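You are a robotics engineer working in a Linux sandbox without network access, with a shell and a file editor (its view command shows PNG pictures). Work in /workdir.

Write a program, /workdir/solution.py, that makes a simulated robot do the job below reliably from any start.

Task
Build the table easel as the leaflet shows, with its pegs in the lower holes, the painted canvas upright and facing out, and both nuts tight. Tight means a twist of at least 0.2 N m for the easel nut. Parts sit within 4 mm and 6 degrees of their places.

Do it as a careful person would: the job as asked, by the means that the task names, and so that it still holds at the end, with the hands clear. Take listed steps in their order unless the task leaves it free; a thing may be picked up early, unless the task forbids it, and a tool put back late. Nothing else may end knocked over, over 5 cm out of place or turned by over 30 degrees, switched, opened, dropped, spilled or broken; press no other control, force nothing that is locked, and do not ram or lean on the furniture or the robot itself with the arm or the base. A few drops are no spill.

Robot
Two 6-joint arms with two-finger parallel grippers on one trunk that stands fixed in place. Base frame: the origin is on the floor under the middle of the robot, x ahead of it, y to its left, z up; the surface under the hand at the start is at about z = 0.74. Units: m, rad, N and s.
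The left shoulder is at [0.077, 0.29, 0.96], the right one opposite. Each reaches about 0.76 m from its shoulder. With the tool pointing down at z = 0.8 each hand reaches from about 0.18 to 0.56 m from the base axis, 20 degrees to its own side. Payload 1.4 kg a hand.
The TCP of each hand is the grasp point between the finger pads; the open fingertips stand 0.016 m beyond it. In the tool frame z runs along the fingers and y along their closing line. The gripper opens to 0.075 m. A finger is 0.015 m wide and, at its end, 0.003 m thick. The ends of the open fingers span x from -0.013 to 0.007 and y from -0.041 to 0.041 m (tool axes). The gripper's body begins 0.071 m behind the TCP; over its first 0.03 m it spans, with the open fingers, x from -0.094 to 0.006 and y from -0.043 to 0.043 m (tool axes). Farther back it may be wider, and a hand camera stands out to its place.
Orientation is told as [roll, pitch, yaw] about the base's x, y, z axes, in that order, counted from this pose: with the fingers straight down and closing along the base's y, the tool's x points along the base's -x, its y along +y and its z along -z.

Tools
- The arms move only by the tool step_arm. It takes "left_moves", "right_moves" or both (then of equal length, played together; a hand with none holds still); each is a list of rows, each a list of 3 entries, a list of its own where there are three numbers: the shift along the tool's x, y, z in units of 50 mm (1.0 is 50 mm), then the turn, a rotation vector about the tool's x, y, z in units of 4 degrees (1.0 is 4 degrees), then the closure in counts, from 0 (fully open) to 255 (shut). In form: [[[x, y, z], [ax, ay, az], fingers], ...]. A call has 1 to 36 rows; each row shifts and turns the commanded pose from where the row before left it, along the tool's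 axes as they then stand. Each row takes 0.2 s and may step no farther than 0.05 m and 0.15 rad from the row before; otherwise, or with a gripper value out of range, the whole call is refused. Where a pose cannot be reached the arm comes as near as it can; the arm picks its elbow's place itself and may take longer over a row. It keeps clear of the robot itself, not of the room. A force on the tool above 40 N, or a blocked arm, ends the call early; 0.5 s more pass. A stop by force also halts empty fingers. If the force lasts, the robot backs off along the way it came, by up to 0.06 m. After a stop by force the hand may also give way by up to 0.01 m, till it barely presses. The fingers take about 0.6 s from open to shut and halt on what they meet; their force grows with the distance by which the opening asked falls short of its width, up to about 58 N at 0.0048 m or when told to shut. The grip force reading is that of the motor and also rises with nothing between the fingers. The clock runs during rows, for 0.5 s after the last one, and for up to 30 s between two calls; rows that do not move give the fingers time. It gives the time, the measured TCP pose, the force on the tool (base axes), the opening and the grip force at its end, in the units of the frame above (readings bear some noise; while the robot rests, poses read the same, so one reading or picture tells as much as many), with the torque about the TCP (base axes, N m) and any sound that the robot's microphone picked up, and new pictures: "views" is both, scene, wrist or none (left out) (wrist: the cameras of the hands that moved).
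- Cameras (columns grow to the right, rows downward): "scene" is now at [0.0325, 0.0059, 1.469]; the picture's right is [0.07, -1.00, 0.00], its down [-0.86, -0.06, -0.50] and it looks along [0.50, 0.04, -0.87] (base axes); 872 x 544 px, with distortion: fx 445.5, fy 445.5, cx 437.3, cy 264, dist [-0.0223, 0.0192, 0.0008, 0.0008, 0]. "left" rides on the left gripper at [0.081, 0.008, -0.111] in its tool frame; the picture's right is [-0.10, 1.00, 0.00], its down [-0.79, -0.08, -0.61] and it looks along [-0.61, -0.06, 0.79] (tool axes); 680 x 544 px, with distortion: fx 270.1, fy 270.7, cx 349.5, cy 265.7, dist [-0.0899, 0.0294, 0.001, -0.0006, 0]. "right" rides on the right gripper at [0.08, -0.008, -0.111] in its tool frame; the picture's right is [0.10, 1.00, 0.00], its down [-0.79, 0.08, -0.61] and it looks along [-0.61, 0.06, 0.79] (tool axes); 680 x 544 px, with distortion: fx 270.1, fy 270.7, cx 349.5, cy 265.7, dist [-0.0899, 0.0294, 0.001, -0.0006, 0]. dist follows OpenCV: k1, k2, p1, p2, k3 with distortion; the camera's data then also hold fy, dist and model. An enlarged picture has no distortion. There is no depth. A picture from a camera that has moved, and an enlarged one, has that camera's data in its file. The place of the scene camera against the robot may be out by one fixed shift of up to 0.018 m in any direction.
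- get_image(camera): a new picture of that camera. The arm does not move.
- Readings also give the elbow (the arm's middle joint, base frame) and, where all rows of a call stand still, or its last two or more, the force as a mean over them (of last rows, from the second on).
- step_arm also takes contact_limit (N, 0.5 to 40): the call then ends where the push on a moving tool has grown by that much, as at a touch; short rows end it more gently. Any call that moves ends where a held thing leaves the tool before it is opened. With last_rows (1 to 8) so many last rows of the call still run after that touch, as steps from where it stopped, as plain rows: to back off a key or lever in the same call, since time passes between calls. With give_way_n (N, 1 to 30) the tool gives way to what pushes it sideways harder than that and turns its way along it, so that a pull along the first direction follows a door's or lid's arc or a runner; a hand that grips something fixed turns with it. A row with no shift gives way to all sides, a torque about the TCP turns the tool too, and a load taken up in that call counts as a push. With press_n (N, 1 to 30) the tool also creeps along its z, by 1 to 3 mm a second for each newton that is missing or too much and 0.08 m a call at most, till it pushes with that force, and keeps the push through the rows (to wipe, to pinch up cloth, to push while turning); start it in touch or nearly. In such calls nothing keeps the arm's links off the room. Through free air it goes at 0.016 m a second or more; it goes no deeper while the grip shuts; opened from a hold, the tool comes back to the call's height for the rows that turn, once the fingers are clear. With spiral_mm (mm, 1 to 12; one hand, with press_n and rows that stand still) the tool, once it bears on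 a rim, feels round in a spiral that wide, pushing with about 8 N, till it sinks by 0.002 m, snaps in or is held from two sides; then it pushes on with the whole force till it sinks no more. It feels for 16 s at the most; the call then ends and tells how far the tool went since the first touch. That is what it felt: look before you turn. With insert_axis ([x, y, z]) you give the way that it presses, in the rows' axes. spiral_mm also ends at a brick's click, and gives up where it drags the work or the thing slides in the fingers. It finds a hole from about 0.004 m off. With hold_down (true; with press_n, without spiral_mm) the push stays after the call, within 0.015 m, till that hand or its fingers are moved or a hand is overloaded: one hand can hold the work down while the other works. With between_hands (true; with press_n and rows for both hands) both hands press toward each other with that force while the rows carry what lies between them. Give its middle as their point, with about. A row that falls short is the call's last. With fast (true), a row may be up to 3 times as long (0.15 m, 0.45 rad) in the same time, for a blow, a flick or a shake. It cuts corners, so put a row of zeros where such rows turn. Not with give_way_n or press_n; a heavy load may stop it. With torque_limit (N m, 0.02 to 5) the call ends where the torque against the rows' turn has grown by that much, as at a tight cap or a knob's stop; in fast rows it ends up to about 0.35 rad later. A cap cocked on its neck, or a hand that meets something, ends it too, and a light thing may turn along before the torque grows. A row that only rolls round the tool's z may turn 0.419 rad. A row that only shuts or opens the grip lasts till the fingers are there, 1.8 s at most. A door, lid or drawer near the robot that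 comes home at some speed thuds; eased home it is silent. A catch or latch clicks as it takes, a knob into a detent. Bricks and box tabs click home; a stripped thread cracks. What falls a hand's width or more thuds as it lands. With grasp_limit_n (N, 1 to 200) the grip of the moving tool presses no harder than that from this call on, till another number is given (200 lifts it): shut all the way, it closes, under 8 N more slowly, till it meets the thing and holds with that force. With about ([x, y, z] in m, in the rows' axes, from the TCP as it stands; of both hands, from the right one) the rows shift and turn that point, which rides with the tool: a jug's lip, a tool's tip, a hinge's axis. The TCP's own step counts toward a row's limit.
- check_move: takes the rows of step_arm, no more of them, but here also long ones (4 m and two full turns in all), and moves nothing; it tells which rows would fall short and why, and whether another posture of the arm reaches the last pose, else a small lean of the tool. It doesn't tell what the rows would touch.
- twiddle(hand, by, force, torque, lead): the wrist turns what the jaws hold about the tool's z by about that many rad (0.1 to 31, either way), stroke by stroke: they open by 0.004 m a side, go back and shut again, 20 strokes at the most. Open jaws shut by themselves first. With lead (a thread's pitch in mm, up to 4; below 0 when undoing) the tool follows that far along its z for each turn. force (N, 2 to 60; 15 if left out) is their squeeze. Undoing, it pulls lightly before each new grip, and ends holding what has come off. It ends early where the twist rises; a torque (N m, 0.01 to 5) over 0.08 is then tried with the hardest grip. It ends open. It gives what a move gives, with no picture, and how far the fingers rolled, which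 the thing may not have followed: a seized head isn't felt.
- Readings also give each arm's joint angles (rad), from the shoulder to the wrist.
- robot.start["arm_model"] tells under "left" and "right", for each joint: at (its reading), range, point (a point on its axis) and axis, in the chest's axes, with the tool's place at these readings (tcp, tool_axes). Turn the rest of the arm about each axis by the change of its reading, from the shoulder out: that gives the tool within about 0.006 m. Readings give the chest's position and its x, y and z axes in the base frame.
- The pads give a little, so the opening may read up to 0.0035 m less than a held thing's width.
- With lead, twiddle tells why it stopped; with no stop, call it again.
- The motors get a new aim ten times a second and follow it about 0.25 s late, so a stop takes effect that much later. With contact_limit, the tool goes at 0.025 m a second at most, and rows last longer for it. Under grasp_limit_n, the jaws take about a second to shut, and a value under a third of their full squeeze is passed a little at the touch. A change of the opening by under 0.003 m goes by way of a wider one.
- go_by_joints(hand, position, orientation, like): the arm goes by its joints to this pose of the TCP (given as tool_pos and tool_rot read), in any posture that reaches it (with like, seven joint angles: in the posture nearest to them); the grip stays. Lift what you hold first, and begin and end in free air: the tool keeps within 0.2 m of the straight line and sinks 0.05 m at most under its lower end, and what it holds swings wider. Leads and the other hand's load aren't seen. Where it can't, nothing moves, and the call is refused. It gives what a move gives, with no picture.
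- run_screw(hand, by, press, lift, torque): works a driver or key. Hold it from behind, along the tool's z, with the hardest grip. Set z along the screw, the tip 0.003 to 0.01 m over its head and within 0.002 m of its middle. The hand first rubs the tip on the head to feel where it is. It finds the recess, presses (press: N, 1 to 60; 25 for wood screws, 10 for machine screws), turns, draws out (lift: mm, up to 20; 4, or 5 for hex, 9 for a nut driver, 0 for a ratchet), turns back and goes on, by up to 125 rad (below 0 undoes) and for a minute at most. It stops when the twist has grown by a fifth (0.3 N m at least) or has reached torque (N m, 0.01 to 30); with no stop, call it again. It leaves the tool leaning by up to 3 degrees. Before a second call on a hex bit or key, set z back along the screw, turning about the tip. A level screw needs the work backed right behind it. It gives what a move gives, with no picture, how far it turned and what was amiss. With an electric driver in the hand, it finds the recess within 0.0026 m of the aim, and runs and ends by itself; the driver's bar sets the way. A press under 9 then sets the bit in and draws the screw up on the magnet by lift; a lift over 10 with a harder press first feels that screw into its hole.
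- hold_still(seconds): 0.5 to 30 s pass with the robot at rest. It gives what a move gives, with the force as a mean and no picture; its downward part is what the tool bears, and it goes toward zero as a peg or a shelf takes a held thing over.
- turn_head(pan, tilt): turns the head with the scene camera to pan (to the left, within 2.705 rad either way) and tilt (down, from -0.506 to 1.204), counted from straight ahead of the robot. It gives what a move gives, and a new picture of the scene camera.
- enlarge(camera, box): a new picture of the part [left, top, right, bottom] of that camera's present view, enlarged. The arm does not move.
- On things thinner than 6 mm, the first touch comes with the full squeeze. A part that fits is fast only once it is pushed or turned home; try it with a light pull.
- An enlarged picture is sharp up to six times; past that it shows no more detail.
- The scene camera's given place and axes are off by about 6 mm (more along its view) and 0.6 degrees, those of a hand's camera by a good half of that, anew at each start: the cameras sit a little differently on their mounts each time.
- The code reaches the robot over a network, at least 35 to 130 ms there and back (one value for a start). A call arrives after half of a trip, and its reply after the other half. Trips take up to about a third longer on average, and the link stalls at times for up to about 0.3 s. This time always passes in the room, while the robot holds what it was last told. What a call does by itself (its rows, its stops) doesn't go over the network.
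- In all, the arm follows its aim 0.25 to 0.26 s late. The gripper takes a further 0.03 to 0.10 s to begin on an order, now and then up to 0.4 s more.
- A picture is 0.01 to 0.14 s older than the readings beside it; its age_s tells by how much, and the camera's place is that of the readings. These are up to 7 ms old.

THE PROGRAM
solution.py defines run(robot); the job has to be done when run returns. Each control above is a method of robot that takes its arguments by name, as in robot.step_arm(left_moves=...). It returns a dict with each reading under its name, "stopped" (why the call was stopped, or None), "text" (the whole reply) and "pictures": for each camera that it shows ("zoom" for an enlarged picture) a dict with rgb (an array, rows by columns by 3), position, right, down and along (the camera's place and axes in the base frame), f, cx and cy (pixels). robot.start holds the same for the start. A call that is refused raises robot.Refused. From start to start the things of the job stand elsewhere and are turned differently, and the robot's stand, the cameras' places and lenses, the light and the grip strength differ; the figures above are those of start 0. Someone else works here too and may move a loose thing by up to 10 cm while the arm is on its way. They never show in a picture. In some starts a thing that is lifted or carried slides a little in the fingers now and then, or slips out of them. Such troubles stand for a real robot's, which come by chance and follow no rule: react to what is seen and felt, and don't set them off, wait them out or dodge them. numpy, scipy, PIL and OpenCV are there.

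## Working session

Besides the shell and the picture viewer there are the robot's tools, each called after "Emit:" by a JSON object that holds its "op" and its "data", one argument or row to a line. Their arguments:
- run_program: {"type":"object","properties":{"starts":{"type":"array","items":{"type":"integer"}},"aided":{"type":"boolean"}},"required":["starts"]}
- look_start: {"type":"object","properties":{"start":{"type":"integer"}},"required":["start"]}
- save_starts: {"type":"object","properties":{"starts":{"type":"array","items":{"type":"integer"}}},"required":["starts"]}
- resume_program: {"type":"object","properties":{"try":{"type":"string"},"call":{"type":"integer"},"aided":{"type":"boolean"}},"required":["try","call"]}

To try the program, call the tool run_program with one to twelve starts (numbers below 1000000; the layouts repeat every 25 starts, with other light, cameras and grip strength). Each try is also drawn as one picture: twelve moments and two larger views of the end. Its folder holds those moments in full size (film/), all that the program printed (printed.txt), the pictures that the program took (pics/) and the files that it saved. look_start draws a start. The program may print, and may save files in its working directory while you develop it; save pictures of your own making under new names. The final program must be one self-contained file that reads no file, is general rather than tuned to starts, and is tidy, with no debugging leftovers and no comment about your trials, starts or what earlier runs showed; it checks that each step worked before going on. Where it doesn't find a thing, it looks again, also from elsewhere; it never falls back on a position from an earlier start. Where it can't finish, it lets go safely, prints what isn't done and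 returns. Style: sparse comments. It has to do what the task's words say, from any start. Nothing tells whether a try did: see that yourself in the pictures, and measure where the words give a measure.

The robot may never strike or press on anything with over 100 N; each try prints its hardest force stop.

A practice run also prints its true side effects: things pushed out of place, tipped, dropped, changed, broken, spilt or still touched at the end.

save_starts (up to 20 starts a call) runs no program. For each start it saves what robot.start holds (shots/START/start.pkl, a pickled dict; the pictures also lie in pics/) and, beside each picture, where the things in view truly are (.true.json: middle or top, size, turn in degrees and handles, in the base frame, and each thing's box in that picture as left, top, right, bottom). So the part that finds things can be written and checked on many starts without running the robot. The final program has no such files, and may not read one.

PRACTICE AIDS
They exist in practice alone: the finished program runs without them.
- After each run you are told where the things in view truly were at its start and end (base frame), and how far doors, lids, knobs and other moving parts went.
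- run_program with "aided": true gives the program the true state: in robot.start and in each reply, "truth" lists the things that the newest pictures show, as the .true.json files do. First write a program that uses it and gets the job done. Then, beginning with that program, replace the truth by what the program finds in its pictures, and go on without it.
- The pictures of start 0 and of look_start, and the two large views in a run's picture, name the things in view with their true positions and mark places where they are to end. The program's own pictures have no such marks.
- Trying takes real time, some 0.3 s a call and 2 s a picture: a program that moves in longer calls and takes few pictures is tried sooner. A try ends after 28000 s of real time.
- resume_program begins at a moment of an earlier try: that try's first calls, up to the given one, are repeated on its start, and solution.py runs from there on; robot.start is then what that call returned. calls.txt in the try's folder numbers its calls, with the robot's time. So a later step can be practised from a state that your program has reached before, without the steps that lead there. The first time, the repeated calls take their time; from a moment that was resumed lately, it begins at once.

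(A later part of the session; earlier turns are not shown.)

```bash
cd /workdir/dev; cat belief.py vision.py find.py
```

```text
from parts import *


class Frame:
    """An uncertain pose within a parent frame; a part, if it has a kind."""

    def __init__(self, T, parent=None, kind=None):
        self.T, self.parent, self.kind = T.copy(), parent, kind
        self.shape = SHAPES.get(kind)

    @property
    def world(self):
        return self.T if self.parent is None else self.parent.world @ self.T

    @property
    def middle(self):
        return apply(self.world, self.shape.centre)

    @property
    def solid(self):
        return self.world, self.shape

    def lineage(self):
        return [self] + ([] if self.parent is None else self.parent.lineage())

    def twists(self):
        return adjoint(self.world)

    def bump(self, d):
        self.T = self.T @ nudge(d)


class Belief:
    """One Kalman filter over the errors of all frames: cameras, arms and parts."""

    def __init__(self):
        self.slots, self.P = {}, np.zeros((0, 0))

    def add(self, frame, cov):
        n = len(self.P)
        self.slots[frame] = slice(n, n + 6)
        self.P = np.pad(self.P, (0, 6))
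        self.P[n:, n:] = cov
        return frame

    def rates(self, frame, base):
        """How each error moves frame against base, along and about frame's own axes."""
        A = np.zeros((6, len(self.P)))
        for sign, end in ((1, frame), (-1, base)):
            for f in end.lineage() if end else ():
                A[:, self.slots[f]] += sign * f.twists()
        return adjoint(inv(frame.world)) @ A

    def doubt(self, frame, base):
        A = self.rates(frame, base)
        return A @ self.P @ A.T

    def loosen(self, frame, cov, at=None):
        """Adds doubt, given in the frame's own axes or in those of the pose at."""
        M = np.eye(6) if at is None else adjoint(inv(frame.world) @ at)
        s = self.slots[frame]
        self.P[s, s] += M @ cov @ M.T

    def fade(self, frame, keep, cov):
        """Forgets the share 1 - keep of each of a frame's errors, in favour of cov."""
        s = self.slots[frame]
        self.P[s] *= keep[:, None]
        self.P[:, s] *= keep
        self.P[s, s] += cov * np.sqrt(np.outer(1 - keep ** 2, 1 - keep ** 2))

    def put(self, frame, parent, T, cov):
        frame.parent, frame.T = parent, T.copy()
        self.fade(frame, np.zeros(6), cov)

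    def attach(self, frame, parent):
        F = np.eye(len(self.P))
        F[self.slots[frame]] = self.rates(frame, parent)
        self.P = F @ self.P @ F.T
        frame.T, frame.parent = frame.world if parent is None else inv(parent.world) @ frame.world, parent

    def measure(self, frame, base, T, seen, floor):
        """Takes in that frame is best thought at T within base, after a look worth the information seen."""
        done = np.zeros(len(self.P))
        for _ in range(3):
            A = self.rates(frame, base)
            S = A @ self.P @ A.T + floor
            miss = offset(frame.world, T if base is None else base.world @ T) + A @ done
            step = self.P @ A.T @ np.linalg.solve(S, miss) - done
            for f, s in self.slots.items():
                f.bump(step[s])
            done += step
        B = A @ self.P
        self.P = self.P - B.T @ np.linalg.solve(np.eye(6) + seen @ S, seen) @ B
        self.P = (self.P + self.P.T) / 2

    def insist(self, frame, base, T, cov):
        """Takes in that frame lies at T within base, give or take cov."""
        W, S = frame.world, self.doubt(frame, base) + spread(0.01, 0.01)
        W = W @ nudge(S @ np.linalg.solve(S + cov, offset(W, T if base is None else base.world @ T)))
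        self.measure(frame, base, W if base is None else inv(base.world) @ W, np.linalg.inv(cov), spread(0.01, 0.01))
from geom import *


def camera_pose(picture):
    u, _, v = np.linalg.svd(np.array([picture['right'], picture['down'], picture['along']]).T)
    return pose(u @ v, picture['position'])


OPPONENT = np.array([[1 / 3, 1 / 3, 1 / 3], [2.2, -2.2, 0], [0.6, 0.6, -1.2]], np.float32)


class View:
    """A picture without distortion, taken from a frame."""

    def __init__(self, picture, frame):
        rgb = np.ascontiguousarray(picture['rgb'])
        self.frame, self.f = frame, float(picture['f'])
        self.c = np.array([picture['cx'], picture['cy']], float)
        self.size = np.array(rgb.shape[1::-1])
        if picture.get('dist') is not None:
            K = np.array([[self.f, 0, self.c[0]], [0, picture.get('fy', self.f), self.c[1]], [0, 0, 1]])
            new = K.copy()
            new[1, 1] = self.f
            maps = cv2.initUndistortRectifyMap(K, np.array(picture['dist'], float), None, new, tuple(self.size), cv2.CV_32FC1)
            rgb = cv2.remap(rgb, *maps, cv2.INTER_CUBIC, borderMode=cv2.BORDER_REPLICATE)
        self.rgb = rgb
        self.light = rgb.astype(np.float32) + 14

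    @property
    def T(self):
        return self.frame.world

    @property
    def eye(self):
        return self.T[:3, 3]

    def project(self, X):
        x = apply(inv(self.T), X)
        return x[..., :2] / np.maximum(x[..., 2:], 1e-4) * self.f + self.c, x[..., 2]

    def ray(self, u):
        u = (np.asarray(u, float) - self.c) / self.f
        return np.concatenate([u, np.ones(u.shape[:-1] + (1,))], -1) @ self.T[:3, :3].T

    def on_level(self, u, z):
        d = self.ray(u)
        return self.eye + d * ((z - self.eye[2]) / d[..., 2:])

    def inside(self, u, margin=0):
        return ((u > margin) & (u < self.size - 1 - margin)).all(-1)


def stitch(tiles):
    """One picture from enlarged parts of the same view."""
    f = np.mean([t['f'] for t in tiles])
    boxes = np.array([[(np.array(k) - (t['cx'], t['cy'])) * f / t['f'] for k in ((0, 0), t['rgb'].shape[1::-1])] for t in tiles])
    low = boxes[:, 0].min(0)
    size = tuple(int(k) - 1 for k in boxes[:, 1].max(0) - low)
    total = np.zeros(size[::-1] + (4,), np.float32)
    for t, box in zip(tiles, boxes):
        h, w = t['rgb'].shape[:2]
        fade = np.outer(*[np.clip(np.minimum(np.arange(n), np.arange(n)[::-1]) / 20, 1e-3, 1) for n in (h, w)])
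        layer = (np.dstack([t['rgb'], np.ones((h, w))]) * fade[..., None]).astype(np.float32)
        total += cv2.warpAffine(layer, np.c_[np.eye(2) * f / t['f'], box[0] - low], size)
    rgb = (total[..., :3] / np.maximum(total[..., 3:], 1e-6)).round().astype(np.uint8)
    return dict(tiles[0], rgb=rgb, f=f, cx=-low[0], cy=-low[1])


def rarity(normals):
    """Weights, 1 on average, that favour the edges whose direction few others share."""
    w = (((normals @ normals.T) ** 8).mean(1) + 0.04) ** -0.7
    return (w / w.mean()).astype(np.float32)


class Trace:
    """The edge points that a view shows of some solids, given as (pose, shape), in the frame W that they move with."""

    def __init__(self, view, W, solids, others=(), spacing=7.):
        self.view = view
        screens = [(inv(T), shape, 0.) for T, shape in solids] + [(inv(T), shape, shape.halo) for T, shape in others]
        found = []
        for k, (T, shape) in enumerate(solids):
            P, D, label = shape.edges(apply(inv(T), view.eye))
            X = apply(T, P)
            u, z = view.project(X)
            step = np.minimum(np.r_[0, np.linalg.norm(np.diff(u, axis=0), axis=1)], spacing)
            step[1:][label[1:] != label[:-1]] = spacing / 2
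            rounded = (label >= 1000) | np.r_[False, (np.diff(D, axis=0) != 0).any(1)]
            cell = np.floor(np.cumsum(step * np.where(rounded, 1.8, 1)) / spacing)
            keep = (z > 0.02) & view.inside(u, 4) & np.r_[True, cell[1:] != cell[:-1]]
            found.append(np.c_[X, D @ T[:3, :3].T, label + 2000 * k][keep])
        found = np.vstack(found)
        for back, shape, halo in screens:
            if len(found):
                found = found[~shape.hides(apply(back, found[:, :3]), apply(back, view.eye), halo)]
        self.P, self.D, self.label = apply(inv(W), found[:, :3]), found[:, 3:6] @ W[:3, :3], found[:, 6]
        self.place(W)

    def __len__(self):
        return len(self.P)

    def place(self, W):
        self.W, self.X = W, apply(W, self.P)
        self.u, self.z = self.view.project(self.X)
        t = self.view.project(self.X + self.D @ W[:3, :3].T * 1e-4)[0] - self.u
        self.t = t / np.maximum(np.linalg.norm(t, axis=1, keepdims=True), 1e-9)
        self.n = self.t[:, ::-1] * (1, -1)

    def profiles(self, reach):
        """Edge strength at whole pixels from -reach to reach across each edge point."""
        k = np.arange(-reach - 3, reach + 4, dtype=np.float32)
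        base = self.u[:, None] + self.n[:, None] * k[:, None]
        total = 0
        for along in (-2., 0., 2.):
            at = (base + along * self.t[:, None]).astype(np.float32)
            total = total + cv2.remap(self.view.light, at, None, cv2.INTER_LINEAR, borderMode=cv2.BORDER_REPLICATE)
        slope = (total[:, 4:-2] - total[:, 2:-4]) * 0.3 + (total[:, 5:-1] - total[:, 1:-5]) * 0.2
        slope = (slope / total.mean(1, keepdims=True)) @ OPPONENT.T
        same = (self.label[1:] == self.label[:-1]) & (np.abs((self.t[1:] * self.t[:-1]).sum(1)) > 0.97)
        same &= np.linalg.norm(np.diff(self.u, axis=0), axis=1) < 16
        mean, count = slope.copy(), np.ones(len(slope), np.float32)
        share = same.astype(np.float32) * 0.5
        mean[1:] += slope[:-1] * share[:, None, None]
        mean[:-1] += slope[1:] * share[:, None, None]
        count[1:] += share
        count[:-1] += share
        return np.linalg.norm(mean, axis=2) / count[:, None]

    def seek(self, reach):
        """The strongest three edges near each point: their offsets and their weights."""
        S = self.profiles(reach + 1)
        a, b, c = S[:, :-2], S[:, 1:-1], S[:, 2:]
        peak = np.where((b >= a) & (b > c), b, 0)
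        order = np.argsort(-peak, axis=1)[:, :3]
        where = np.arange(-reach, reach + 1) + 0.5 * (a - c) / np.minimum(a - 2 * b + c, -1e-6)
        strength = np.take_along_axis(peak, order, 1)
        self.found = np.take_along_axis(where, order, 1) + (self.n * self.u).sum(1)[:, None]
        self.weight = strength ** 2 / (strength ** 2 + 0.045 ** 2) * (0.35 + 0.65 * strength / (strength[:, :1] + 1e-6))
        self.weight[strength < 0.012] = 0
        self.normal = self.n

    def misses(self, sigma):
        """Offset to the matched edge and the match's weight, for each point."""
        r = self.found - (self.normal * self.u).sum(1)[:, None]
        w = self.weight / (1 + (r / sigma) ** 2) ** 2
        best = np.argmax(w, 1)[:, None]
        return np.take_along_axis(r, best, 1)[:, 0], np.take_along_axis(w, best, 1)[:, 0]

    def rates(self, n):
        """Pixels that each point moves along n for a nudge of the frame."""
        g = np.c_[n * self.view.f, -(n * (self.u - self.view.c)).sum(1)] / self.z[:, None]
        g = g @ self.view.T[:3, :3].T @ self.W[:3, :3]
        return np.c_[g, np.cross(self.P, g)]


class Fit:
    """Moves a frame, expected at prior with covariance cov, till the edges of its solids lie on edges in the view."""

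    def __init__(self, view, prior, cov, solids, others=(), reaches=(10, 6, 4, 3), start=None):
        info, W = np.linalg.inv(cov), prior if start is None else start
        self.prior, self.cov, self.seen = prior, cov, np.zeros((6, 6))
        self.count = self.total = self.quality = 0
        for reach in reaches:
            t = self.trace = Trace(view, W, [(W @ T, shape) for T, shape in solids], others)
            if len(t) < 6:
                break
            t.seek(reach)
            for sigma in (reach * 0.6, reach * 0.45, reach * 0.4):
                r, w = t.misses(sigma)
                J = t.rates(t.normal)
                w = w / (sigma * 0.7) ** 2 / max(1., len(t) / 60.) ** 0.5
                self.seen = J.T @ (J * w[:, None])
                W = W @ nudge(np.linalg.solve(self.seen + info, J.T @ (w * r) - info @ offset(prior, W)))
                t.place(W)
        else:
            self.count, self.total = len(t), np.minimum(t.misses(1.8)[1] * 2.2, 1) @ rarity(t.n)
            self.quality = self.total / self.count
        self.W = W
        self.cost = offset(prior, W) @ info @ offset(prior, W)
        self.merit = self.total * (0.5 + self.quality) - 0.5 * self.cost


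def edge_maps(tones, blur, turns=8):
    """Saturated edge strength for each direction of the normal, widened by blur."""
    gx = cv2.Sobel(tones, cv2.CV_32F, 1, 0, scale=0.125)
    gy = cv2.Sobel(tones, cv2.CV_32F, 0, 1, scale=0.125)
    xx, xy, yy = (gx * gx).sum(2), (gx * gy).sum(2), (gy * gy).sum(2)
    maps = []
    for a in np.arange(turns) * np.pi / turns:
        c, s = np.float32(math.cos(a)), np.float32(math.sin(a))
        along = c * c * xx + 2 * c * s * xy + s * s * yy
        e = np.maximum(along - 2.5 * (xx + yy - along), 0)
        e = e / (e + 0.05 ** 2)
        maps.append(cv2.GaussianBlur(cv2.dilate(e, np.ones((blur, blur), np.uint8)), (0, 0), blur / 3))
    return np.array(maps)


def slide(trace, reach, turns, keep):
    """The likeliest places in the picture for a trace's points, after a shift and a turn."""
    view = trace.view
    pick = np.unique(np.linspace(0, len(trace) - 1, 260).astype(int))
    u, n = trace.u[pick], trace.n[pick]
    k = 1 if reach < 16 else 2 if reach < 45 else 3 if reach < 90 else 4
    R = int(reach / k) + 1
    low = np.maximum(u.min(0) - reach - 40, 0).astype(int)
    w, h = (np.minimum(u.max(0) + reach + 40, view.size).astype(int) - low) // k
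    small = cv2.resize(view.light[low[1]:low[1] + h * k, low[0]:low[0] + w * k], (w, h), interpolation=cv2.INTER_AREA)
    maps = edge_maps(cv2.transform(np.log(small), OPPONENT), 3)
    maps = np.pad([m - 0.7 * cv2.blur(m, (21, 21)) for m in maps], ((0, 0), (R, R), (R, R)))
    middle, share, found = u.mean(0), rarity(n), []
    for turn in turns:
        bins = np.round((np.arctan2(n[:, 1], n[:, 0]) + turn) / np.pi * 8).astype(int) % 8
        at = np.round(((u - middle) @ rz(turn)[:2, :2].T + middle - low + 0.5) / k - 0.5).astype(int)
        score = np.zeros((2 * R + 1, 2 * R + 1), np.float32)
        for (x, y), j, weight in zip(at, bins, share):
            if 0 <= x < w and 0 <= y < h:
                score += weight * maps[j, y:y + 2 * R + 1, x:x + 2 * R + 1]
        found += [(score[y, x], np.array([x - R, y - R]) * k, turn) for y, x in peaks(score, 5, keep)]
    best = []
    for _, d, turn in sorted(found, key=lambda c: -c[0]):
        if len(best) < keep and all(np.linalg.norm(d - o[0]) > 4 * k or abs(turn - o[1]) > 0.12 for o in best):
            best.append((d, turn))
    return [(trace.u - middle) @ rz(turn)[:2, :2].T + middle + d for d, turn in best]


def peaks(score, width, keep):
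    at = np.argwhere(score == cv2.dilate(score, np.ones((width, width), np.uint8)))
    return at[np.argsort(-score[tuple(at.T)])[:keep]]


def carry(trace, target, prior, cov):
    """The pose that brings a trace's points near the target pixels."""
    info, W = np.linalg.inv(cov), prior
    for _ in range(4):
        trace.place(W)
        J = np.vstack([trace.rates(np.tile(n, (len(trace), 1))) for n in np.eye(2)])
        w = 4 / len(trace)
        W = W @ nudge(np.linalg.solve(w * J.T @ J + info, w * J.T @ (target - trace.u).T.ravel() - info @ offset(prior, W)))
    return W


def search(view, prior, cov, solids, others=(), keep=3):
    """Like Fit, but from as far off as cov allows: tries the likeliest shifts and turns and keeps the best."""
    trace = Trace(view, prior, [(prior @ T, shape) for T, shape in solids], others, 8.)
    if len(trace) < 6:
        return Fit(view, prior, cov, solids, others, (3,))
    Jx, Jy = [trace.rates(np.tile(n, (len(trace), 1))) for n in np.eye(2)]
    doubt = math.sqrt(max(((J @ cov) * J).sum(1).mean() for J in (Jx, Jy)))
    if doubt < 2.2:
        return Fit(view, prior, cov, solids, others, (6, 4, 3))
    arm = trace.u - trace.u.mean(0)
    spin = (arm[:, :1] * Jy - arm[:, 1:] * Jx).sum(0) / (arm ** 2).sum()
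    turn, step = min(0.45, 2.2 * math.sqrt(spin @ cov @ spin)), max(0.03, 4 / np.abs(arm).max())
    turns = np.arange(-int(turn / step + 0.5), int(turn / step + 0.5) + 1) * step
    starts = [carry(trace, target, prior, cov) for target in slide(trace, min(160, 3 * doubt), turns, keep)]
    return max((Fit(view, prior, cov, solids, others, (10, 7, 4, 3), W) for W in starts + [prior]), key=lambda f: f.merit)
from vision import *
from parts import *

SAME = np.eye(4)
LYING = pose(rz(np.pi / 2) @ rx(np.pi / 2))
BARS = {
    'rail': [mm()],
    'foot': [pose(rz(a)) @ mm(0, -23.5) for a in (-np.pi / 2, np.pi / 2)],
    'ledge': [pose(rz(a)) @ mm(0, 9.4, 3) for a in (0, np.pi)],
    'head': [pose(rz(a)) @ mm(0, 8, 6) @ pose(rx(-0.12)) for a in (0, np.pi)],
    'upright': [pose(rz(a)) @ LYING @ mm(0, 12, -106) for a in (0, np.pi)],
}


def ramp(x, low, high):
    return np.clip((x - low) / (high - low), 0, 1)


class Chart:
    """A view laid flat on a level, in colours relative to the bare table's. Rows run along x, columns along y."""
    CELL, LOW, SIZE = 0.002, np.array([0.12, -0.76]), (420, 760)

    def __init__(self, view, level, screens, boards):
        self.view, self.level = view, level
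        grid = np.stack(np.meshgrid(*map(np.arange, self.SIZE), indexing='ij'), -1)
        X = self.place(grid)
        u, z = view.project(X)
        light = np.log(cv2.remap(cv2.GaussianBlur(view.light, (0, 0), 1), u.astype(np.float32), None, cv2.INTER_LINEAR,
                                 borderMode=cv2.BORDER_REPLICATE))
        coarse = X[1::3, 1::3].reshape(-1, 3)
        hidden = np.zeros(len(coarse), bool)
        for T, shape in screens:
            hidden |= shape.hides(apply(inv(T), coarse), apply(inv(T), view.eye), shape.halo + 0.002)
        hidden = hidden.reshape(X[1::3, 1::3].shape[:2]).astype(np.uint8)
        self.shown = view.inside(u, 2) & (z > 0.02) & (cv2.resize(hidden, self.SIZE[::-1], interpolation=cv2.INTER_NEAREST) == 0)
        tones = np.dstack([light[..., 1], light[..., 0] - light[..., 1], light[..., 1] - light[..., 2]])
        bare = self.shown & (X[..., 0] > 0.36) & (X[..., 0] < 0.8) & (np.abs(X[..., 1]) < 0.55) & (tones[..., 2] > 0.1)
        for T, shape in boards:
            bare &= (np.abs(apply(inv(T), X)[..., :2]) > shape.high[:2] + 0.01).any(-1)
        sample = tones[bare] if bare.sum() > 50 else tones.reshape(-1, 3)
        table = np.median(sample[sample[:, 0] >= np.median(sample[:, 0])], 0)
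        table = np.median(sample[np.abs(sample[:, 1] - table[1]) < 0.04], 0)
        self.light, self.red, self.yellow = (tones - table).transpose(2, 0, 1)
        self.bare = self.shown & (np.abs(self.red) < 0.055) & (np.abs(self.yellow) < 0.11) & (self.light > -0.45)
        warm = ramp(self.red, 0.03, 0.07) * ramp(self.red, 0.4, 0.3) * ramp(self.yellow, -0.2, -0.1)
        pale = ramp(self.light + 1.6 * self.yellow, -0.38, -0.18)
        self.wood, self.board = warm * pale, warm * (1 - pale)

    def place(self, cells):
        xy = self.LOW + np.asarray(cells) * self.CELL
        return np.concatenate([xy, np.full(xy.shape[:-1] + (1,), self.level)], -1)

    def cells(self, X):
        at = np.clip(np.round((X[..., :2] - self.LOW) / self.CELL).astype(int), 0, np.array(self.SIZE) - 1)
        return at[..., 0], at[..., 1]

    def oblongs(self, vote, length, width, yaws, keep, wanted=None):
        """Poses on the table, x along the length, of the oblongs that gather most votes beyond their surroundings'."""
        vote = cv2.resize((vote * self.shown).astype(np.float32), None, fx=0.5, fy=0.5, interpolation=cv2.INTER_AREA)
        n = int(math.hypot(length, width) / self.CELL / 4) + 5
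        d = np.stack(np.meshgrid(*[np.arange(-n, n + 1) * 2 * self.CELL] * 2, indexing='ij'), -1)
        scores = []
        for yaw in yaws:
            beyond = (np.abs(d @ rz(yaw)[:2, :2]) - (length / 2, width / 2)).max(-1)
            core, rim = ramp(beyond, 0.002, -0.002), (beyond > 0.008) & (beyond < 0.02)
            scores.append(cv2.filter2D(vote, -1, (core / core.sum() - 0.4 * rim / rim.sum()).astype(np.float32),
                                       borderType=cv2.BORDER_CONSTANT))
        scores = np.array(scores)
        best = scores.max(0) if wanted is None else scores.max(0) * wanted[::2, ::2]
        return [(best[i, j], pose(rz(yaws[scores[:, i, j].argmax()]), self.place((2 * i + 0.5, 2 * j + 0.5)) * (1, 1, 0) + TABLE * EZ))
                for i, j in peaks(best, 9, keep)]

    def share(self, layer, T, shape):
        """The mean of a layer over the shown part of a solid's middle."""
        P = apply(T, shape.centre + (shape.P[::5] - shape.centre) * 0.8)
        at = self.cells(self.view.on_level(self.view.project(P)[0], self.level))
        return (layer[at] * self.shown[at]).sum() / max(1, self.shown[at].sum())


def find_bars(chart, kinds, others, wanted):
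    """Fits of the wooden bars that the chart shows, as (kind, fit), best first."""
    found = []
    for score, T in chart.oblongs(chart.wood, 0.18, 0.032, np.arange(0, np.pi, np.pi / 45), 4 + 2 * len(kinds), wanted):
        if score < 0.22:
            break
        hidden = 1 - chart.shown[chart.cells(apply(T, np.outer(np.linspace(-0.11, 0.11, 23), EX)))].mean()
        cov = spread((9 + 50 * hidden, 6, 5), (7, 3, 3))
        for kind in dict.fromkeys(kinds):
            for lie in BARS[kind]:
                M = adjoint(inv(lie))
                fit = search(chart.view, T @ lie, M @ cov @ M.T, [(SAME, SHAPES[kind])], others, 2)
                if fit.quality > 0.7 and fit.count > 50 and chart.share(chart.bare, fit.W, SHAPES[kind]) < 0.15:
                    found.append((kind, fit))
    return sorted(found, key=lambda c: -c[1].count ** 0.5 * (c[1].quality - 0.62) + 0.02 * c[1].cost)


def find_brass(chart, kinds, others, wanted):
    """Fits of the nuts and pegs that the chart shows, as (kind, fit), best first."""
    brass = cv2.GaussianBlur((ramp(chart.yellow, 0.22, 0.36) * (chart.red > -0.12) * chart.shown).astype(np.float32), (0, 0), 4.5)
    found = []
    for cell in peaks(brass * wanted, 13, 8):
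        if brass[tuple(cell)] < 0.15:
            break
        at = chart.view.on_level(chart.view.project(chart.place(cell))[0], TABLE + 0.011)
        lies = {'nut': [SAME] + [pose(rz(a) @ rx(0.55)) for a in np.arange(0, 6, 1.05)],
                'peg': [pose(rz(a)) for a in np.arange(0, 6.2, 0.52)]}
        for kind in dict.fromkeys(kinds):
            shape = SHAPES[kind]
            for lie in lies[kind]:
                fit = search(chart.view, shift(*at) @ lie @ shift(*-shape.centre), spread(3.5, (9, 9, 1) if kind == 'nut' else (4, 1, 10)),
                             [(SAME, shape)], others, 2)
                if fit.quality > 0.75 and fit.count > 20 and chart.share(chart.bare, fit.W, shape) < 0.25:
                    found.append((kind, fit))
    return sorted(found, key=lambda c: -c[1].count ** 0.5 * (c[1].quality - 0.62) + 0.02 * c[1].cost)


def overlap(a, b):
    """The share of solid a that lies within solid b's outline, seen from above."""
    P = apply(inv(b[0]) @ a[0], a[1].centre + (a[1].P[::4] - a[1].centre) * 0.8)
    return b[1].hides(P - inv(b[0])[:3, 2] * 0.05, P.mean(0) + inv(b[0])[:3, 2] * 5, 0.002).mean()


def find_parts(chart, kinds, others, wanted=None):
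    """One fit for as many of the kinds as the chart shows."""
    wanted = np.ones(Chart.SIZE) if wanted is None else wanted
    left, chosen = list(kinds), []
    for finder, group in ((find_bars, BARS), (find_brass, ('nut', 'peg'))):
        group = [k for k in kinds if k in group]
        for kind, fit in finder(chart, group, others, wanted) if group else ():
            solid = fit.W, SHAPES[kind]
            if kind in left and all(max(overlap(solid, s), overlap(s, solid)) < 0.3 for s in [(f.W, SHAPES[k]) for k, f in chosen]):
                left.remove(kind)
                chosen.append((kind, fit))
    return chosen
```

```bash
cd /workdir/dev; cat arm.py bench.py truth.py util.py explore.py; cat /tmp/t2.py; cat ../solution.py
```

```text
from belief import *
from body import *
from vision import camera_pose

STIFFNESS = np.array([80, 80, 80, 10, 10, 10.])
FRICTION = np.array([4.0, 11.5, 8.5, 5.5, 5.5, 6.5]) / 1000
BACKLASH = np.array([2.4, 0.6, 0.2, 0.5, 1.2, 1.5]) / 1000
DROOP = np.array([0, 0.4, 0.5, 2, 1.3, 1.5]) / 1000
GIVE = np.array([0, 0.7, 0.6, 5, 7, 1]) / 1000
PLAY = np.diag((np.array([0.9, 0.7, 0.7, 1.0, 1.1, 1.5]) / 1000) ** 2)
LINK_MASS = np.triu(np.tile([1.47, 0.98, 0.47, 0.4, 0.75], (6, 1)), -1)
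MASS = {'rail': 0.06, 'foot': 0.07, 'upright': 0.03, 'peg': 0.025, 'ledge': 0.075, 'canvas': 0.1, 'head': 0.06, 'nut': 0.04}
WIDEST = 0.075


class Trouble(Exception):
    pass


class Slipped(Trouble):
    pass


class JointError(Frame):
    """What the joints' true angles have beyond their readings."""

    def __init__(self, arm, parent):
        super().__init__(np.eye(4), parent)
        self.arm, self.q = arm, np.zeros(6)

    def twists(self):
        _, P, A = chain(self.arm.side, self.arm.q)
        return adjoint(self.arm.base.T) @ np.vstack([np.cross(P, A).T, A.T])

    def bump(self, d):
        self.q = self.q + d
        self.arm.refresh()


class Arm:
    """Moves by true joint angles q; the commands make up for the readings' errors, friction and load."""

    def __init__(self, bench, name, start):
        self.bench, self.name, self.side = bench, name, SIDE[name]
        belief, shoulder = bench.belief, shift(0.06, 0.3 * self.side, 0.92)
        self.base = belief.add(Frame(shoulder @ pose(ry(-0.013)) @ inv(shoulder)), 0)
        belief.loosen(self.base, spread((13, 6, 3), (0.25, 0.35, 0.1)), shoulder)
        self.zero = belief.add(JointError(self, self.base), np.diag(np.array([0.012, 0.008, 0.008, 0.05, 0.04, 0.05]) ** 2))
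        self.tool = belief.add(JointError(self, self.zero), PLAY)
        mount = inv(read_pose(start, name)) @ camera_pose(start['pictures'][name])
        self.camera = belief.add(Frame(mount, self.tool), spread((2.5, 2.5, 3.5), 0.25))
        self.held, self.fingers, self.command = None, 0, None
        self.slack, self.lag = np.zeros(6), {1: FRICTION.copy(), -1: -FRICTION}
        self.read = read_joints(start, name)
        self.take(start)

    def take(self, reply):
        T, q = read_pose(reply, self.name), read_joints(reply, self.name)
        here = fk(self.side, q)
        weight = np.repeat([4., 0.8], 3)
        J = jacobian(self.side, q) * weight[:, None]
        miss = np.r_[T[:3, 3] - here[:3, 3], rotvec(T[:3, :3] @ here[:3, :3].T)] * weight
        q = q + np.linalg.solve(J.T @ J + np.eye(6), J.T @ miss)
        keep = np.full(6, math.exp(-np.abs(q - self.read).max() / 0.06))
        self.bench.belief.fade(self.tool, keep, PLAY)
        self.tool.q = self.tool.q * keep
        self.slack = np.clip(self.slack - (q - self.read), -BACKLASH, BACKLASH)
        self.read, self.opening = q, reply[self.name + '_gripper_width']
        self.force = np.array(reply[self.name + '_wrist_force'])
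        self.refresh()

    def refresh(self):
        self.q = self.read + self.error(self.read + self.zero.q) + self.slack
        self.tool.T = fk(self.side, self.q)

    def error(self, q):
        T, P, A = chain(self.side, q)
        centres = np.array([(P[1] + P[2]) / 2, (P[2] + P[3]) / 2, P[3], P[4], apply(T, (-0.04, 0, -0.1))])
        moment = LINK_MASS @ centres - LINK_MASS.sum(1)[:, None] * P
        torque = 9.81 * (A[:, 1] * moment[:, 0] - A[:, 0] * moment[:, 1]) + self.load(q)
        return self.zero.q + self.tool.q + GIVE * torque + DROOP * np.tanh(torque / 0.05)

    def torques(self, q, force, point):
        """The joint torques of a force at a point of the tool frame."""
        T, P, A = chain(self.side, q)
        return np.cross(A, apply(T, point) - P) @ force

    def load(self, q):
        if not self.held:
            return np.zeros(6)
        return self.torques(q, -9.81 * MASS[self.held.kind] * EZ, apply(self.held.T, self.held.shape.centre))

    @property
    def T(self):
        return self.tool.world

    def pose(self, q):
        return self.base.T @ fk(self.side, q)

    def solve(self, T, margin=0.03):
        q = ik(self.side, inv(self.base.T) @ T, margin)
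        if q is not None and margin >= 0 and ((q - self.zero.q < LOW + margin) | (q - self.zero.q > HIGH - margin)).any():
            return None
        return q

    def balls(self, q=None, opening=None):
        q = self.q if q is None else q
        hand = hand_balls(self.opening if opening is None else opening)
        return np.vstack([moved(self.pose(q), hand), moved(self.base.T, link_balls(self.side, q))])

    def send(self, commands, fingers=None, **options):
        """Plays joint commands as rows, and gives the last reply."""
        self.fingers = self.fingers if fingers is None else fingers
        poses = [fk(self.side, self.command)]
        for q in commands:
            T = fk(self.side, q)
            n = int(max(np.divide(gap(poses[-1], T), (0.048, 0.145)))) + 1
            poses += [fk(self.side, self.command + (q - self.command) * k / n) for k in range(1, n + 1)]
            self.command = q
        rows = [row_between(A, B, self.fingers) for A, B in zip(poses, poses[1:])]
        for k in range(0, len(rows), 36):
            reply = self.bench.call('step_arm', **{self.name + '_moves': rows[k:k + 36]}, **options)
            if reply['stopped']:
                self.command = None
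                break
        return reply

    def anchor(self):
        """Makes the command known again, where the arm stands."""
        if self.command is None:
            self.command = np.clip(self.read, LOW + 0.01, HIGH - 0.01)
            T = fk(self.side, self.command)
            self.bench.call('go_by_joints', hand=self.name, position=T[:3, 3].tolist(), orientation=euler_of(T))

    def aims(self, path):
        """The commands that lead through true joint angles, and the way that each joint last went."""
        commands, way, at = [], np.zeros(6), self.q
        for q in path:
            turn = np.where(np.abs(q - at) > 0.0015, np.sign(q - at), 0)
            way, at = np.where(turn != 0, turn, way), np.where(turn != 0, q, at)
            lag = np.select([way > 0, way < 0], [self.lag[1], self.lag[-1]], (self.lag[1] + self.lag[-1]) / 2)
            slack = np.where(way != 0, -way * BACKLASH, self.slack)
            commands.append(np.clip(q - self.error(q) - slack + lag - self.load(q) / STIFFNESS, LOW + 0.005, HIGH - 0.005))
        return commands, way

    def follow(self, path, free=True, fingers=None):
        self.anchor()
        before = self.read
        commands, way = self.aims(path)
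        reply = self.send(commands + commands[-1:], fingers)
        self.check(reply)
        if free:
            lag = self.command - self.read + self.load(self.q) / STIFFNESS
            for sign in (1, -1):
                gain = np.where((way == sign) & (np.abs(lag - sign * FRICTION) < 0.016), 0.3, 0)
                self.lag[sign] = self.lag[sign] + gain * (lag - self.lag[sign])
            self.slack = np.where((way != 0) & (np.abs(self.read - before) > 0.02), -way * BACKLASH, self.slack)
            self.refresh()

    def check(self, reply):
        if self.held and self.opening < self.width - 0.006:
            raise Slipped('the %s slipped out of the fingers' % self.held.kind)
        if reply['stopped']:
            raise Trouble('the %s arm was stopped: %s' % (self.name, reply['stopped']))

    def steps(self, goal, speed=0.06, start=None):
        """True joint angles along a straight line to the goal pose, one for each row."""
        start = self.T if start is None else start
        far, turn = gap(start, goal)
        n = int(max(far / (0.2 * speed), turn / 0.08)) + 1
        path = [self.solve(blend(start, goal, k / n), -1) for k in range(1, n + 1)]
        if any(q is None for q in path):
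            raise Trouble('a move of the %s arm is out of reach' % self.name)
        return path

    def line(self, goal, speed=0.06, free=True):
        self.follow(self.steps(goal, speed), free)

    def settle(self, goal, mm_within, deg_within=0.8, tries=5, at=None):
        """Corrects till the point at (a pose in the tool frame) is within the limits, along its own axes, of where the goal puts it."""
        at = np.eye(4) if at is None else at
        for _ in range(tries + 1):
            miss = offset(goal @ at, self.T @ at)
            if (np.abs(miss[:3]) * 1000 <= mm_within).all() and (np.degrees(np.abs(miss[3:])) <= deg_within).all() or _ == tries:
                return miss
            self.line(goal)

    def rest(self):
        """The command under which the arm bears on nothing."""
        return self.read + (self.lag[1] + self.lag[-1]) / 2 - self.load(self.q) / STIFFNESS

    def grip(self, opening, force=200):
        """Opens to a width, or shuts with a force if that is 0."""
        self.anchor()
        self.send([self.rest()] * 2, round(255 * (1 - min(opening, WIDEST) / WIDEST)), grasp_limit_n=force)
        for _ in range(4):
            before = self.opening
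            self.anchor()
            self.send([self.command])
            if abs(self.opening - before) < 0.0004:
                break
from arm import *
from find import *

TRUNK = (SAME, Shape([(-200, 70, -130, 130, 700, 1600)]))


class Bench:
    """The robot, its cameras and what is known of the things on the table."""

    def __init__(self, robot):
        self.robot, self.belief = robot, Belief()
        self.things, self.fixtures, self.boards, self.head = [], [TRUNK], [], None
        self.arms = [Arm(self, name, robot.start) for name in ('left', 'right')]
        self.lenses = {name: {k: v for k, v in p.items() if k != 'rgb'} | {'size': np.array(p['rgb'].shape[1::-1])}
                       for name, p in robot.start['pictures'].items()}

    def call(self, control, **arguments):
        reply = getattr(self.robot, control)(**arguments)
        if 'left_tool_pos' in reply:
            for arm in self.arms:
                arm.take(reply)
        return reply

    def other(self, arm):
        return self.arms[arm is self.arms[0]]

    def add(self, kind, T, cov):
        self.things.append(self.belief.add(Frame(T, None, kind), cov))
        return self.things[-1]

    def shoot(self, arm=None, at=None, zoom=1.):
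        """A view from an arm's camera or the head's, enlarged around a point if there is one."""
        eye, name = (arm.camera, arm.name) if arm else (self.head, 'scene')
        if at is None:
            return View(self.call('get_image', camera=name)['pictures'][name], eye)
        x = apply(inv(eye.world), at)
        return View(self.enlarged(name, x[:2] / x[2], zoom), eye)

    def enlarged(self, name, slope, zoom):
        lens = self.lenses[name]
        r2, half = min(slope @ slope, 1.5), lens['size'] / zoom / 2
        u = slope * (1 + lens['dist'][0] * r2 + lens['dist'][1] * r2 * r2) * lens['f'] + (lens['cx'], lens['cy'])
        u = np.clip(u, half, lens['size'] - half)
        return self.call('enlarge', camera=name, box=[int(k) for k in np.r_[u - half, u + half]])['pictures']['zoom']

    def screens(self, but=()):
        return [t.solid for t in self.things if t not in but] + [(SAME, Balls(a.balls())) for a in self.arms]

    def blur(self, view, W):
        """The error that a look leaves however well the edges fit, in the axes of the pose W."""
        far = np.linalg.norm(W[:3, 3] - view.eye)
        ray = (W[:3, 3] - view.eye) @ W[:3, :3] / far
        floor = spread(0.08 + 0.3 * far, 0.12)
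        floor[:3, :3] += np.outer(ray, ray) * (0.004 * far) ** 2
        return floor

    def sight(self, view, group, least=0.72, rough=False):
        """Fits things that move together to a view and, if they are seen there, learns from it."""
        root = group[0]
        W = root.world
        M = adjoint(shift(*root.shape.centre))
        floor = M @ (self.blur(view, W @ shift(*root.shape.centre)) + rough * spread(2, 0.4)) @ M.T
        cov = self.belief.doubt(root, view.frame) + floor
        fit = search(view, W, cov, [(inv(W) @ t.world, t.shape) for t in group], self.screens(group))
        fit.good = fit.count >= 14 and fit.quality > least and fit.cost < 22
        if fit.good:
            self.belief.measure(root, view.frame, inv(view.T) @ fit.W, fit.seen, floor)
        self.trace(view, group, fit)
        return fit

    def trace(self, view, group, fit):
        pass

    def showing(self, view, things):
        return [t for t in things if view.inside(view.project(apply(t.world, SKIN[t.kind][:, :3]))[0]).mean() > 0.2]

    def survey_view(self):
        zoom = 1300 / self.lenses['scene']['f']
        return View(stitch([self.enlarged('scene', np.array([u, v]), zoom) for v in (-0.17, 0.2) for u in (-0.6, 0, 0.6)]), self.head)

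    def chart(self, view, but=()):
        screens = self.screens(list(but) + self.boards)
        return Chart(view, TABLE + 0.016, screens, [b.solid for b in self.boards])

    def survey(self):
        """Finds the boards, what lies ready on them, the table's edge and the leaflet."""
        picture = self.call('turn_head', pan=0, tilt=0.95)['pictures']['scene']
        self.head = self.belief.add(Frame(camera_pose(picture)), spread(9, 0.5))
        view = self.survey_view()
        chart = Chart(view, TABLE + 0.006, self.screens(), [])
        X = chart.place(np.indices(Chart.SIZE).transpose(1, 2, 0))
        on_table = np.cumsum(cv2.blur(chart.bare.astype(np.float32), (301, 3)) > 0.3, 0) > 0
        for kind, side in (('upright board', 1), ('canvas board', -1)):
            vote = (chart.board + 0.6 * chart.wood) * on_table
            spots = chart.oblongs(vote, SHAPES[kind].high[0] * 2, 0.3, np.radians(np.arange(-105, -74, 2.5)), 1, X[..., 1] * side > 0.05)
            board = self.add(kind, spots[0][1], spread((9, 9, 0.1), (0.02, 0.02, 2.5)))
            if not self.sight(view, [board], 0.55, True).good:
                raise Trouble('the %s is not to be seen' % kind)
            self.boards.append(board)
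        lying = pose(rz(np.pi) @ LYING[:3, :3] @ rz(np.pi)) @ mm(z=-116.5)
        ready = [('upright', 0, mm(0, y, 20) @ lying, spread((1.5, 0.3, 3), (0.2, 1, 0.5))) for y in (-125, -75)]
        ready += [('peg', 1, mm(x, -108.5, 12.5), spread((1, 2, 0.4), (1, 1, 2))) for x in (30, 85)]
        ready += [('canvas', 1, mm(0, 118, 6), spread((2, 1, 0.3), (1.5, 0.3, 0.7)))]
        for kind, k, T, cov in ready:
            thing = self.add(kind, SAME, 0)
            self.belief.put(thing, self.boards[k], T, cov)
            self.belief.attach(thing, None)
        self.discover(view, ['rail', 'foot', 'foot', 'ledge', 'head', 'nut', 'nut'], on_table)
        for thing in list(self.things):
            self.sight(view, [thing])
        chart = Chart(view, TABLE, self.screens(), [b.solid for b in self.boards])
        rows = cv2.blur((chart.bare & (chart.light > -0.3)).astype(np.float32), (1, 9))[:, 230:530] > 0.5
        self.edge = chart.place((np.percentile(rows.argmax(0), 35), 0))[0]
        clear = (chart.bare | ~chart.shown | (chart.red > 0.03) & (chart.red < 0.22) | (chart.yellow > 0.1) & (chart.red > 0))
        tape = (chart.red < -0.3) & (chart.yellow < -0.4) & (X[..., 1] < 0)
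        self.clear = cv2.medianBlur(((clear | tape) & (X[..., 0] > self.edge)).astype(np.uint8), 15) > 0
        self.table = chart
        paper = chart.shown & (chart.yellow < -0.15) & (np.abs(chart.red + 0.1) < 0.12) & (chart.light > -0.1) & (X[..., 0] > 0.6)
        paper = X[cv2.erode((paper & (np.abs(X[..., 1]) < 0.35)).astype(np.uint8), np.ones((9, 9))) > 0] * 1000
        if len(paper):
            x = np.percentile(paper[:, 0], 0.1) - 12
            self.fixtures.append((SAME, Shape([(x, x + 200, paper[:, 1].min() - 15, paper[:, 1].max() + 15, 740, 1030)])))
        self.table.view = None

    def discover(self, view, kinds, wanted=None, lost=()):
        """Looks for parts anywhere in a view. The lost ones are moved to where they are found, others are added."""
        chart = self.chart(view, lost)
        lost, found = list(lost), []
        for kind, fit in find_parts(chart, kinds, self.screens(lost + self.boards), wanted):
            thing = next((t for t in lost if t.kind == kind), None) or self.add(kind, SAME, 0)
            lost = [t for t in lost if t is not thing]
            M = adjoint(shift(*thing.shape.centre))
            ray = unit(fit.W[:3, 3] - view.eye) @ fit.W[:3, :3]
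            cov = spread(2, (5, 2, 2) if kind in BARS else 8)
            cov[:3, :3] += np.outer(ray, ray) * 0.004 ** 2
            self.belief.put(thing, None, fit.W, M @ cov @ M.T)
            self.sight(view, [thing])
            found.append(thing)
        return found

    def all(self, kind):
        return [t for t in self.things if t.kind == kind]
from belief import *
from parts import *
import json
KIND={'easel cross rail':'rail','easel foot':'foot','easel upright':'upright','ledge peg':'peg','easel ledge':'ledge','painted canvas':'canvas','easel head rail':'head','easel nut':'nut','canvas board':'canvas board','upright board':'upright board'}
def true_things(start): return json.load(open(f'/workdir/shots/{start%25}/pics/000_scene.true.json'))['things']
def true_frames(things):
    out=[]
    for t in things:
        k=KIND.get(t['name'])
        if k is None: continue
        S=SHAPES[k];R=rz(math.radians(t['yaw']))
        if k=='upright': R=R@rx(math.pi/2)@rz(math.pi)
        if k=='head' and 8<t['tilt']<13: R=R@rx(-.19)
        f=Frame(pose(R,np.array(t['centre'])-R@S.centre),None,k);f.tilt=t['tilt'];out.append(f)
    return out
import pickle,glob,json,os
import numpy as np,cv2
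def load_log(run):
    L=pickle.load(open(f'{run}/log.pkl','rb'));out=[];F={c:[f for f in sorted(glob.glob(f'{run}/pics/*_{c}.png')) if '/000_' not in f] for c in ('left','right','scene','zoom')}
    for l in L:
        for c,p in l['pics'].items():
            f=F[c].pop(0)
            out.append(dict(p,file=f,tag=l['tag'],cam=c,r=l['r'],cmd=l['cmd']))
    return L,out
def rgb(f): return cv2.imread(f)[:,:,::-1].copy()
def sheet(ims,out,cols=3,w=520,labels=None):
    ims=[cv2.imread(i) if isinstance(i,str) else np.ascontiguousarray(i[:,:,::-1]) for i in ims]
    h=int(max(i.shape[0]*w/i.shape[1] for i in ims));rows=-(-len(ims)//cols)
    W=np.zeros((rows*h,cols*w,3),np.uint8)
    for k,i in enumerate(ims):
        i=cv2.resize(i,(w,int(i.shape[0]*w/i.shape[1])),interpolation=cv2.INTER_AREA)
        if labels: cv2.putText(i,str(labels[k]),(4,16),0,0.55,(0,255,255),2)
        W[k//cols*h:k//cols*h+i.shape[0],k%cols*w:k%cols*w+w]=i
    cv2.imwrite(out,W)
def overlay(view,traces,crop=None,zoom=1):
    im=cv2.resize(view.rgb,None,fx=zoom,fy=zoom,interpolation=cv2.INTER_CUBIC) if zoom!=1 else view.rgb.copy()
    U=[]
    for t in traces:
        if not len(t): continue
        w=t.misses(1.8)[1] if hasattr(t,'found') else np.zeros(len(t));U.append(t.u)
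        for u,k in zip(t.u,w): cv2.circle(im,tuple(int(v) for v in ((u+.5)*zoom-.5)*8),9,(0,255,0) if k>0.25 else (255,0,255),-1,cv2.LINE_AA,3)
    if crop and U:
        U=np.vstack(U)*zoom;a=np.maximum(U.min(0)-crop,0).astype(int);b=(U.max(0)+crop).astype(int)
        s=np.array([im.shape[1],im.shape[0]]);c=(a+b)//2;k=min(1,max((b-a)/s));h=(s*k/2).astype(int);c=np.clip(c,h,s-h)
        im=im[c[1]-h[1]:c[1]+h[1],c[0]-h[0]:c[0]+h[0]]
    return im
def load_pics(run):
    L,P=load_log(run);last=None;k=0
    for l in L:
        if 'left_tool_pos' in l['r']: last=l['r']
        for c in l['pics']:
            P[k]['r']=last;k+=1
    return P
import sys,pickle,time
from kin import *
np.set_printoptions(precision=4,suppress=True,linewidth=150)
def cam_pose(p):
    u,_,v=np.linalg.svd(np.array([p['right'],p['down'],p['along']]).T)
    return pose(u@v,p['position'])
class X:
    def __init__(s,robot):
        s.r=robot;s.cmd={};s.log=[];s.last=robot.start;s.f={'left':0,'right':0}
        s.mount={h:inv(read_pose(robot.start,h))@cam_pose(robot.start['pictures'][h]) for h in SIDE}
        s.n=0
    def rec(s,tag,r):
        s.last=r;s.n+=1
        s.log.append(dict(tag=tag,n=s.n,cmd={h:s.cmd[h].copy() for h in s.cmd},r={k:v for k,v in r.items() if k not in('pictures',)},pics={c:{k:v for k,v in p.items() if k!='rgb'} for c,p in r.get('pictures',{}).items()}))
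        pickle.dump(s.log,open('log.pkl','wb'));return r
    def gbj(s,h,T,tag='gbj'):
        r=s.r.go_by_joints(hand=h,position=T[:3,3].tolist(),orientation=euler_of(T));s.cmd[h]=ik(SIDE[h],T,-1);return s.rec(tag,r)
    def go(s,h,T,tag='go',f=None,line=False,**k):
        if f is not None:s.f[h]=f
        q=ik(SIDE[h],T);q0=s.cmd[h];T0=fk(SIDE[h],q0)
        if q is None: print('unreachable',tag);return None
        n=max(1,int(np.ceil(max(gap(T0,T)[0]/0.025,np.abs(q0-q).max()/0.1,gap(T0,T)[1]/0.1))))
        Ts=[blend(T0,T,i/n) if line else fk(SIDE[h],q0+(q-q0)*i/n) for i in range(n+1)]
        rows=[row_between(a,b,s.f[h]) for a,b in zip(Ts,Ts[1:])];s.cmd[h]=q
        for i in range(0,n,36): r=s.rec(tag,s.r.step_arm(**{h+'_moves':rows[i:i+36]},**k))
        if r['stopped']: print(tag,r['stopped'])
        return r
    def img(s,c,tag=''): return s.rec(tag,s.r.get_image(camera=c))['pictures'][c]
    def zoom(s,c,p,P,z,tag=''):
        x=apply(inv(cam_pose(p)),P);u=x[:2]/x[2];r2=u@u;u=u*(1+p['dist'][0]*r2+p['dist'][1]*r2*r2)*p['f']+(p['cx'],p['cy'])
        H,W=p['rgb'].shape[:2];w=np.array([W,H])/z/2;u=np.clip(u,w,np.array([W,H])-w)
        return s.rec(tag,s.r.enlarge(camera=c,box=[int(v) for v in np.r_[u-w,u+w]]))['pictures']['zoom']
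def tool(p,yaw=0,pitch=0,roll=0): return pose(rz(math.radians(yaw))@ry(-math.radians(pitch))@rx(math.radians(roll))@DOWN,p)
import sys,time;sys.path.insert(0,'/workdir/dev')
from bench import *
from util import *
from truth import *
np.set_printoptions(precision=1,suppress=True,linewidth=170)
class R:
    def __init__(s,n):
        s.S=pickle.load(open(f'runs/011_start{n}/survey.pkl','rb'));s.start=pickle.load(open(f'shots/{n}/start.pkl','rb'));s.k=0
    def turn_head(s,**k):return dict(pictures=dict(scene=s.S[0]))
    def enlarge(s,**k):s.k+=1;return dict(pictures=dict(zoom=s.S[s.k]))
def make(n):
    b=Bench(R(n))
    for a in b.arms:a.read=ik(a.side,pose(rz(1.22*a.side)@DOWN,(.13,.56*a.side,.98)));a.refresh()
    b.survey();return b
if __name__=='__main__':
  ims=[]
  for n in(0,3,4,6,7,8,9,10,11)[int(sys.argv[1])::2]:
    t0=time.time();b=make(n);B=true_frames(true_things(n));d=np.median([min((t.middle-x.middle for x in B if x.kind==t.kind),key=np.linalg.norm) for t in b.things if any(x.kind==t.kind for x in B)],0)
    o=[]
    for t in b.things:
        c=[x for x in B if x.kind==t.kind]
        if c:x=min(c,key=lambda x:np.linalg.norm(t.middle-x.middle));o.append(f'{t.kind[:3]}{np.linalg.norm(t.middle-x.middle-d)*1e3:.1f}/{abs(math.degrees(math.acos(t.T[2,2]))-(0 if t.kind=="peg" else x.tilt)):.0f}')
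    print(n,f'{time.time()-t0:.0f}s',d*1e3,'edge %.3f'%b.edge,'leaf',b.fixtures[-1][1].low*1e3,b.fixtures[-1][1].high[1],len(b.things),*o,flush=True);ims.append(np.dstack([b.clear[::-1,::-1]*255]*3).astype(np.uint8));pickle.dump(b,open(f'/tmp/bench{n}.pkl','wb'))
  if sys.argv[1]=='0':sheet(ims[:4],'pics/s1.png',2,500)
import sys;sys.path.insert(0,'/workdir/dev')
from explore import *
def run(robot):
    for h,s in SIDE.items():
        T=tool((0.13,0.56*s,0.98),70*s);robot.go_by_joints(hand=h,position=T[:3,3].tolist(),orientation=euler_of(T))
    p=robot.turn_head(pan=0,tilt=0.95)['pictures']['scene'];out=[p]
    H,W=p['rgb'].shape[:2];z=1300/p['f'];w=np.array([W,H])/z/2
    for v in(-.17,.2):
        for u in(-.6,0,.6):
            c=np.clip(np.array([u,v])*p['f']+(p['cx'],p['cy']),w,np.array([W,H])-w)
            out.append(robot.enlarge(camera='scene',box=[int(k) for k in np.r_[c-w,c+w]])['pictures']['zoom'])
    pickle.dump(out,open('survey.pkl','wb'))
```

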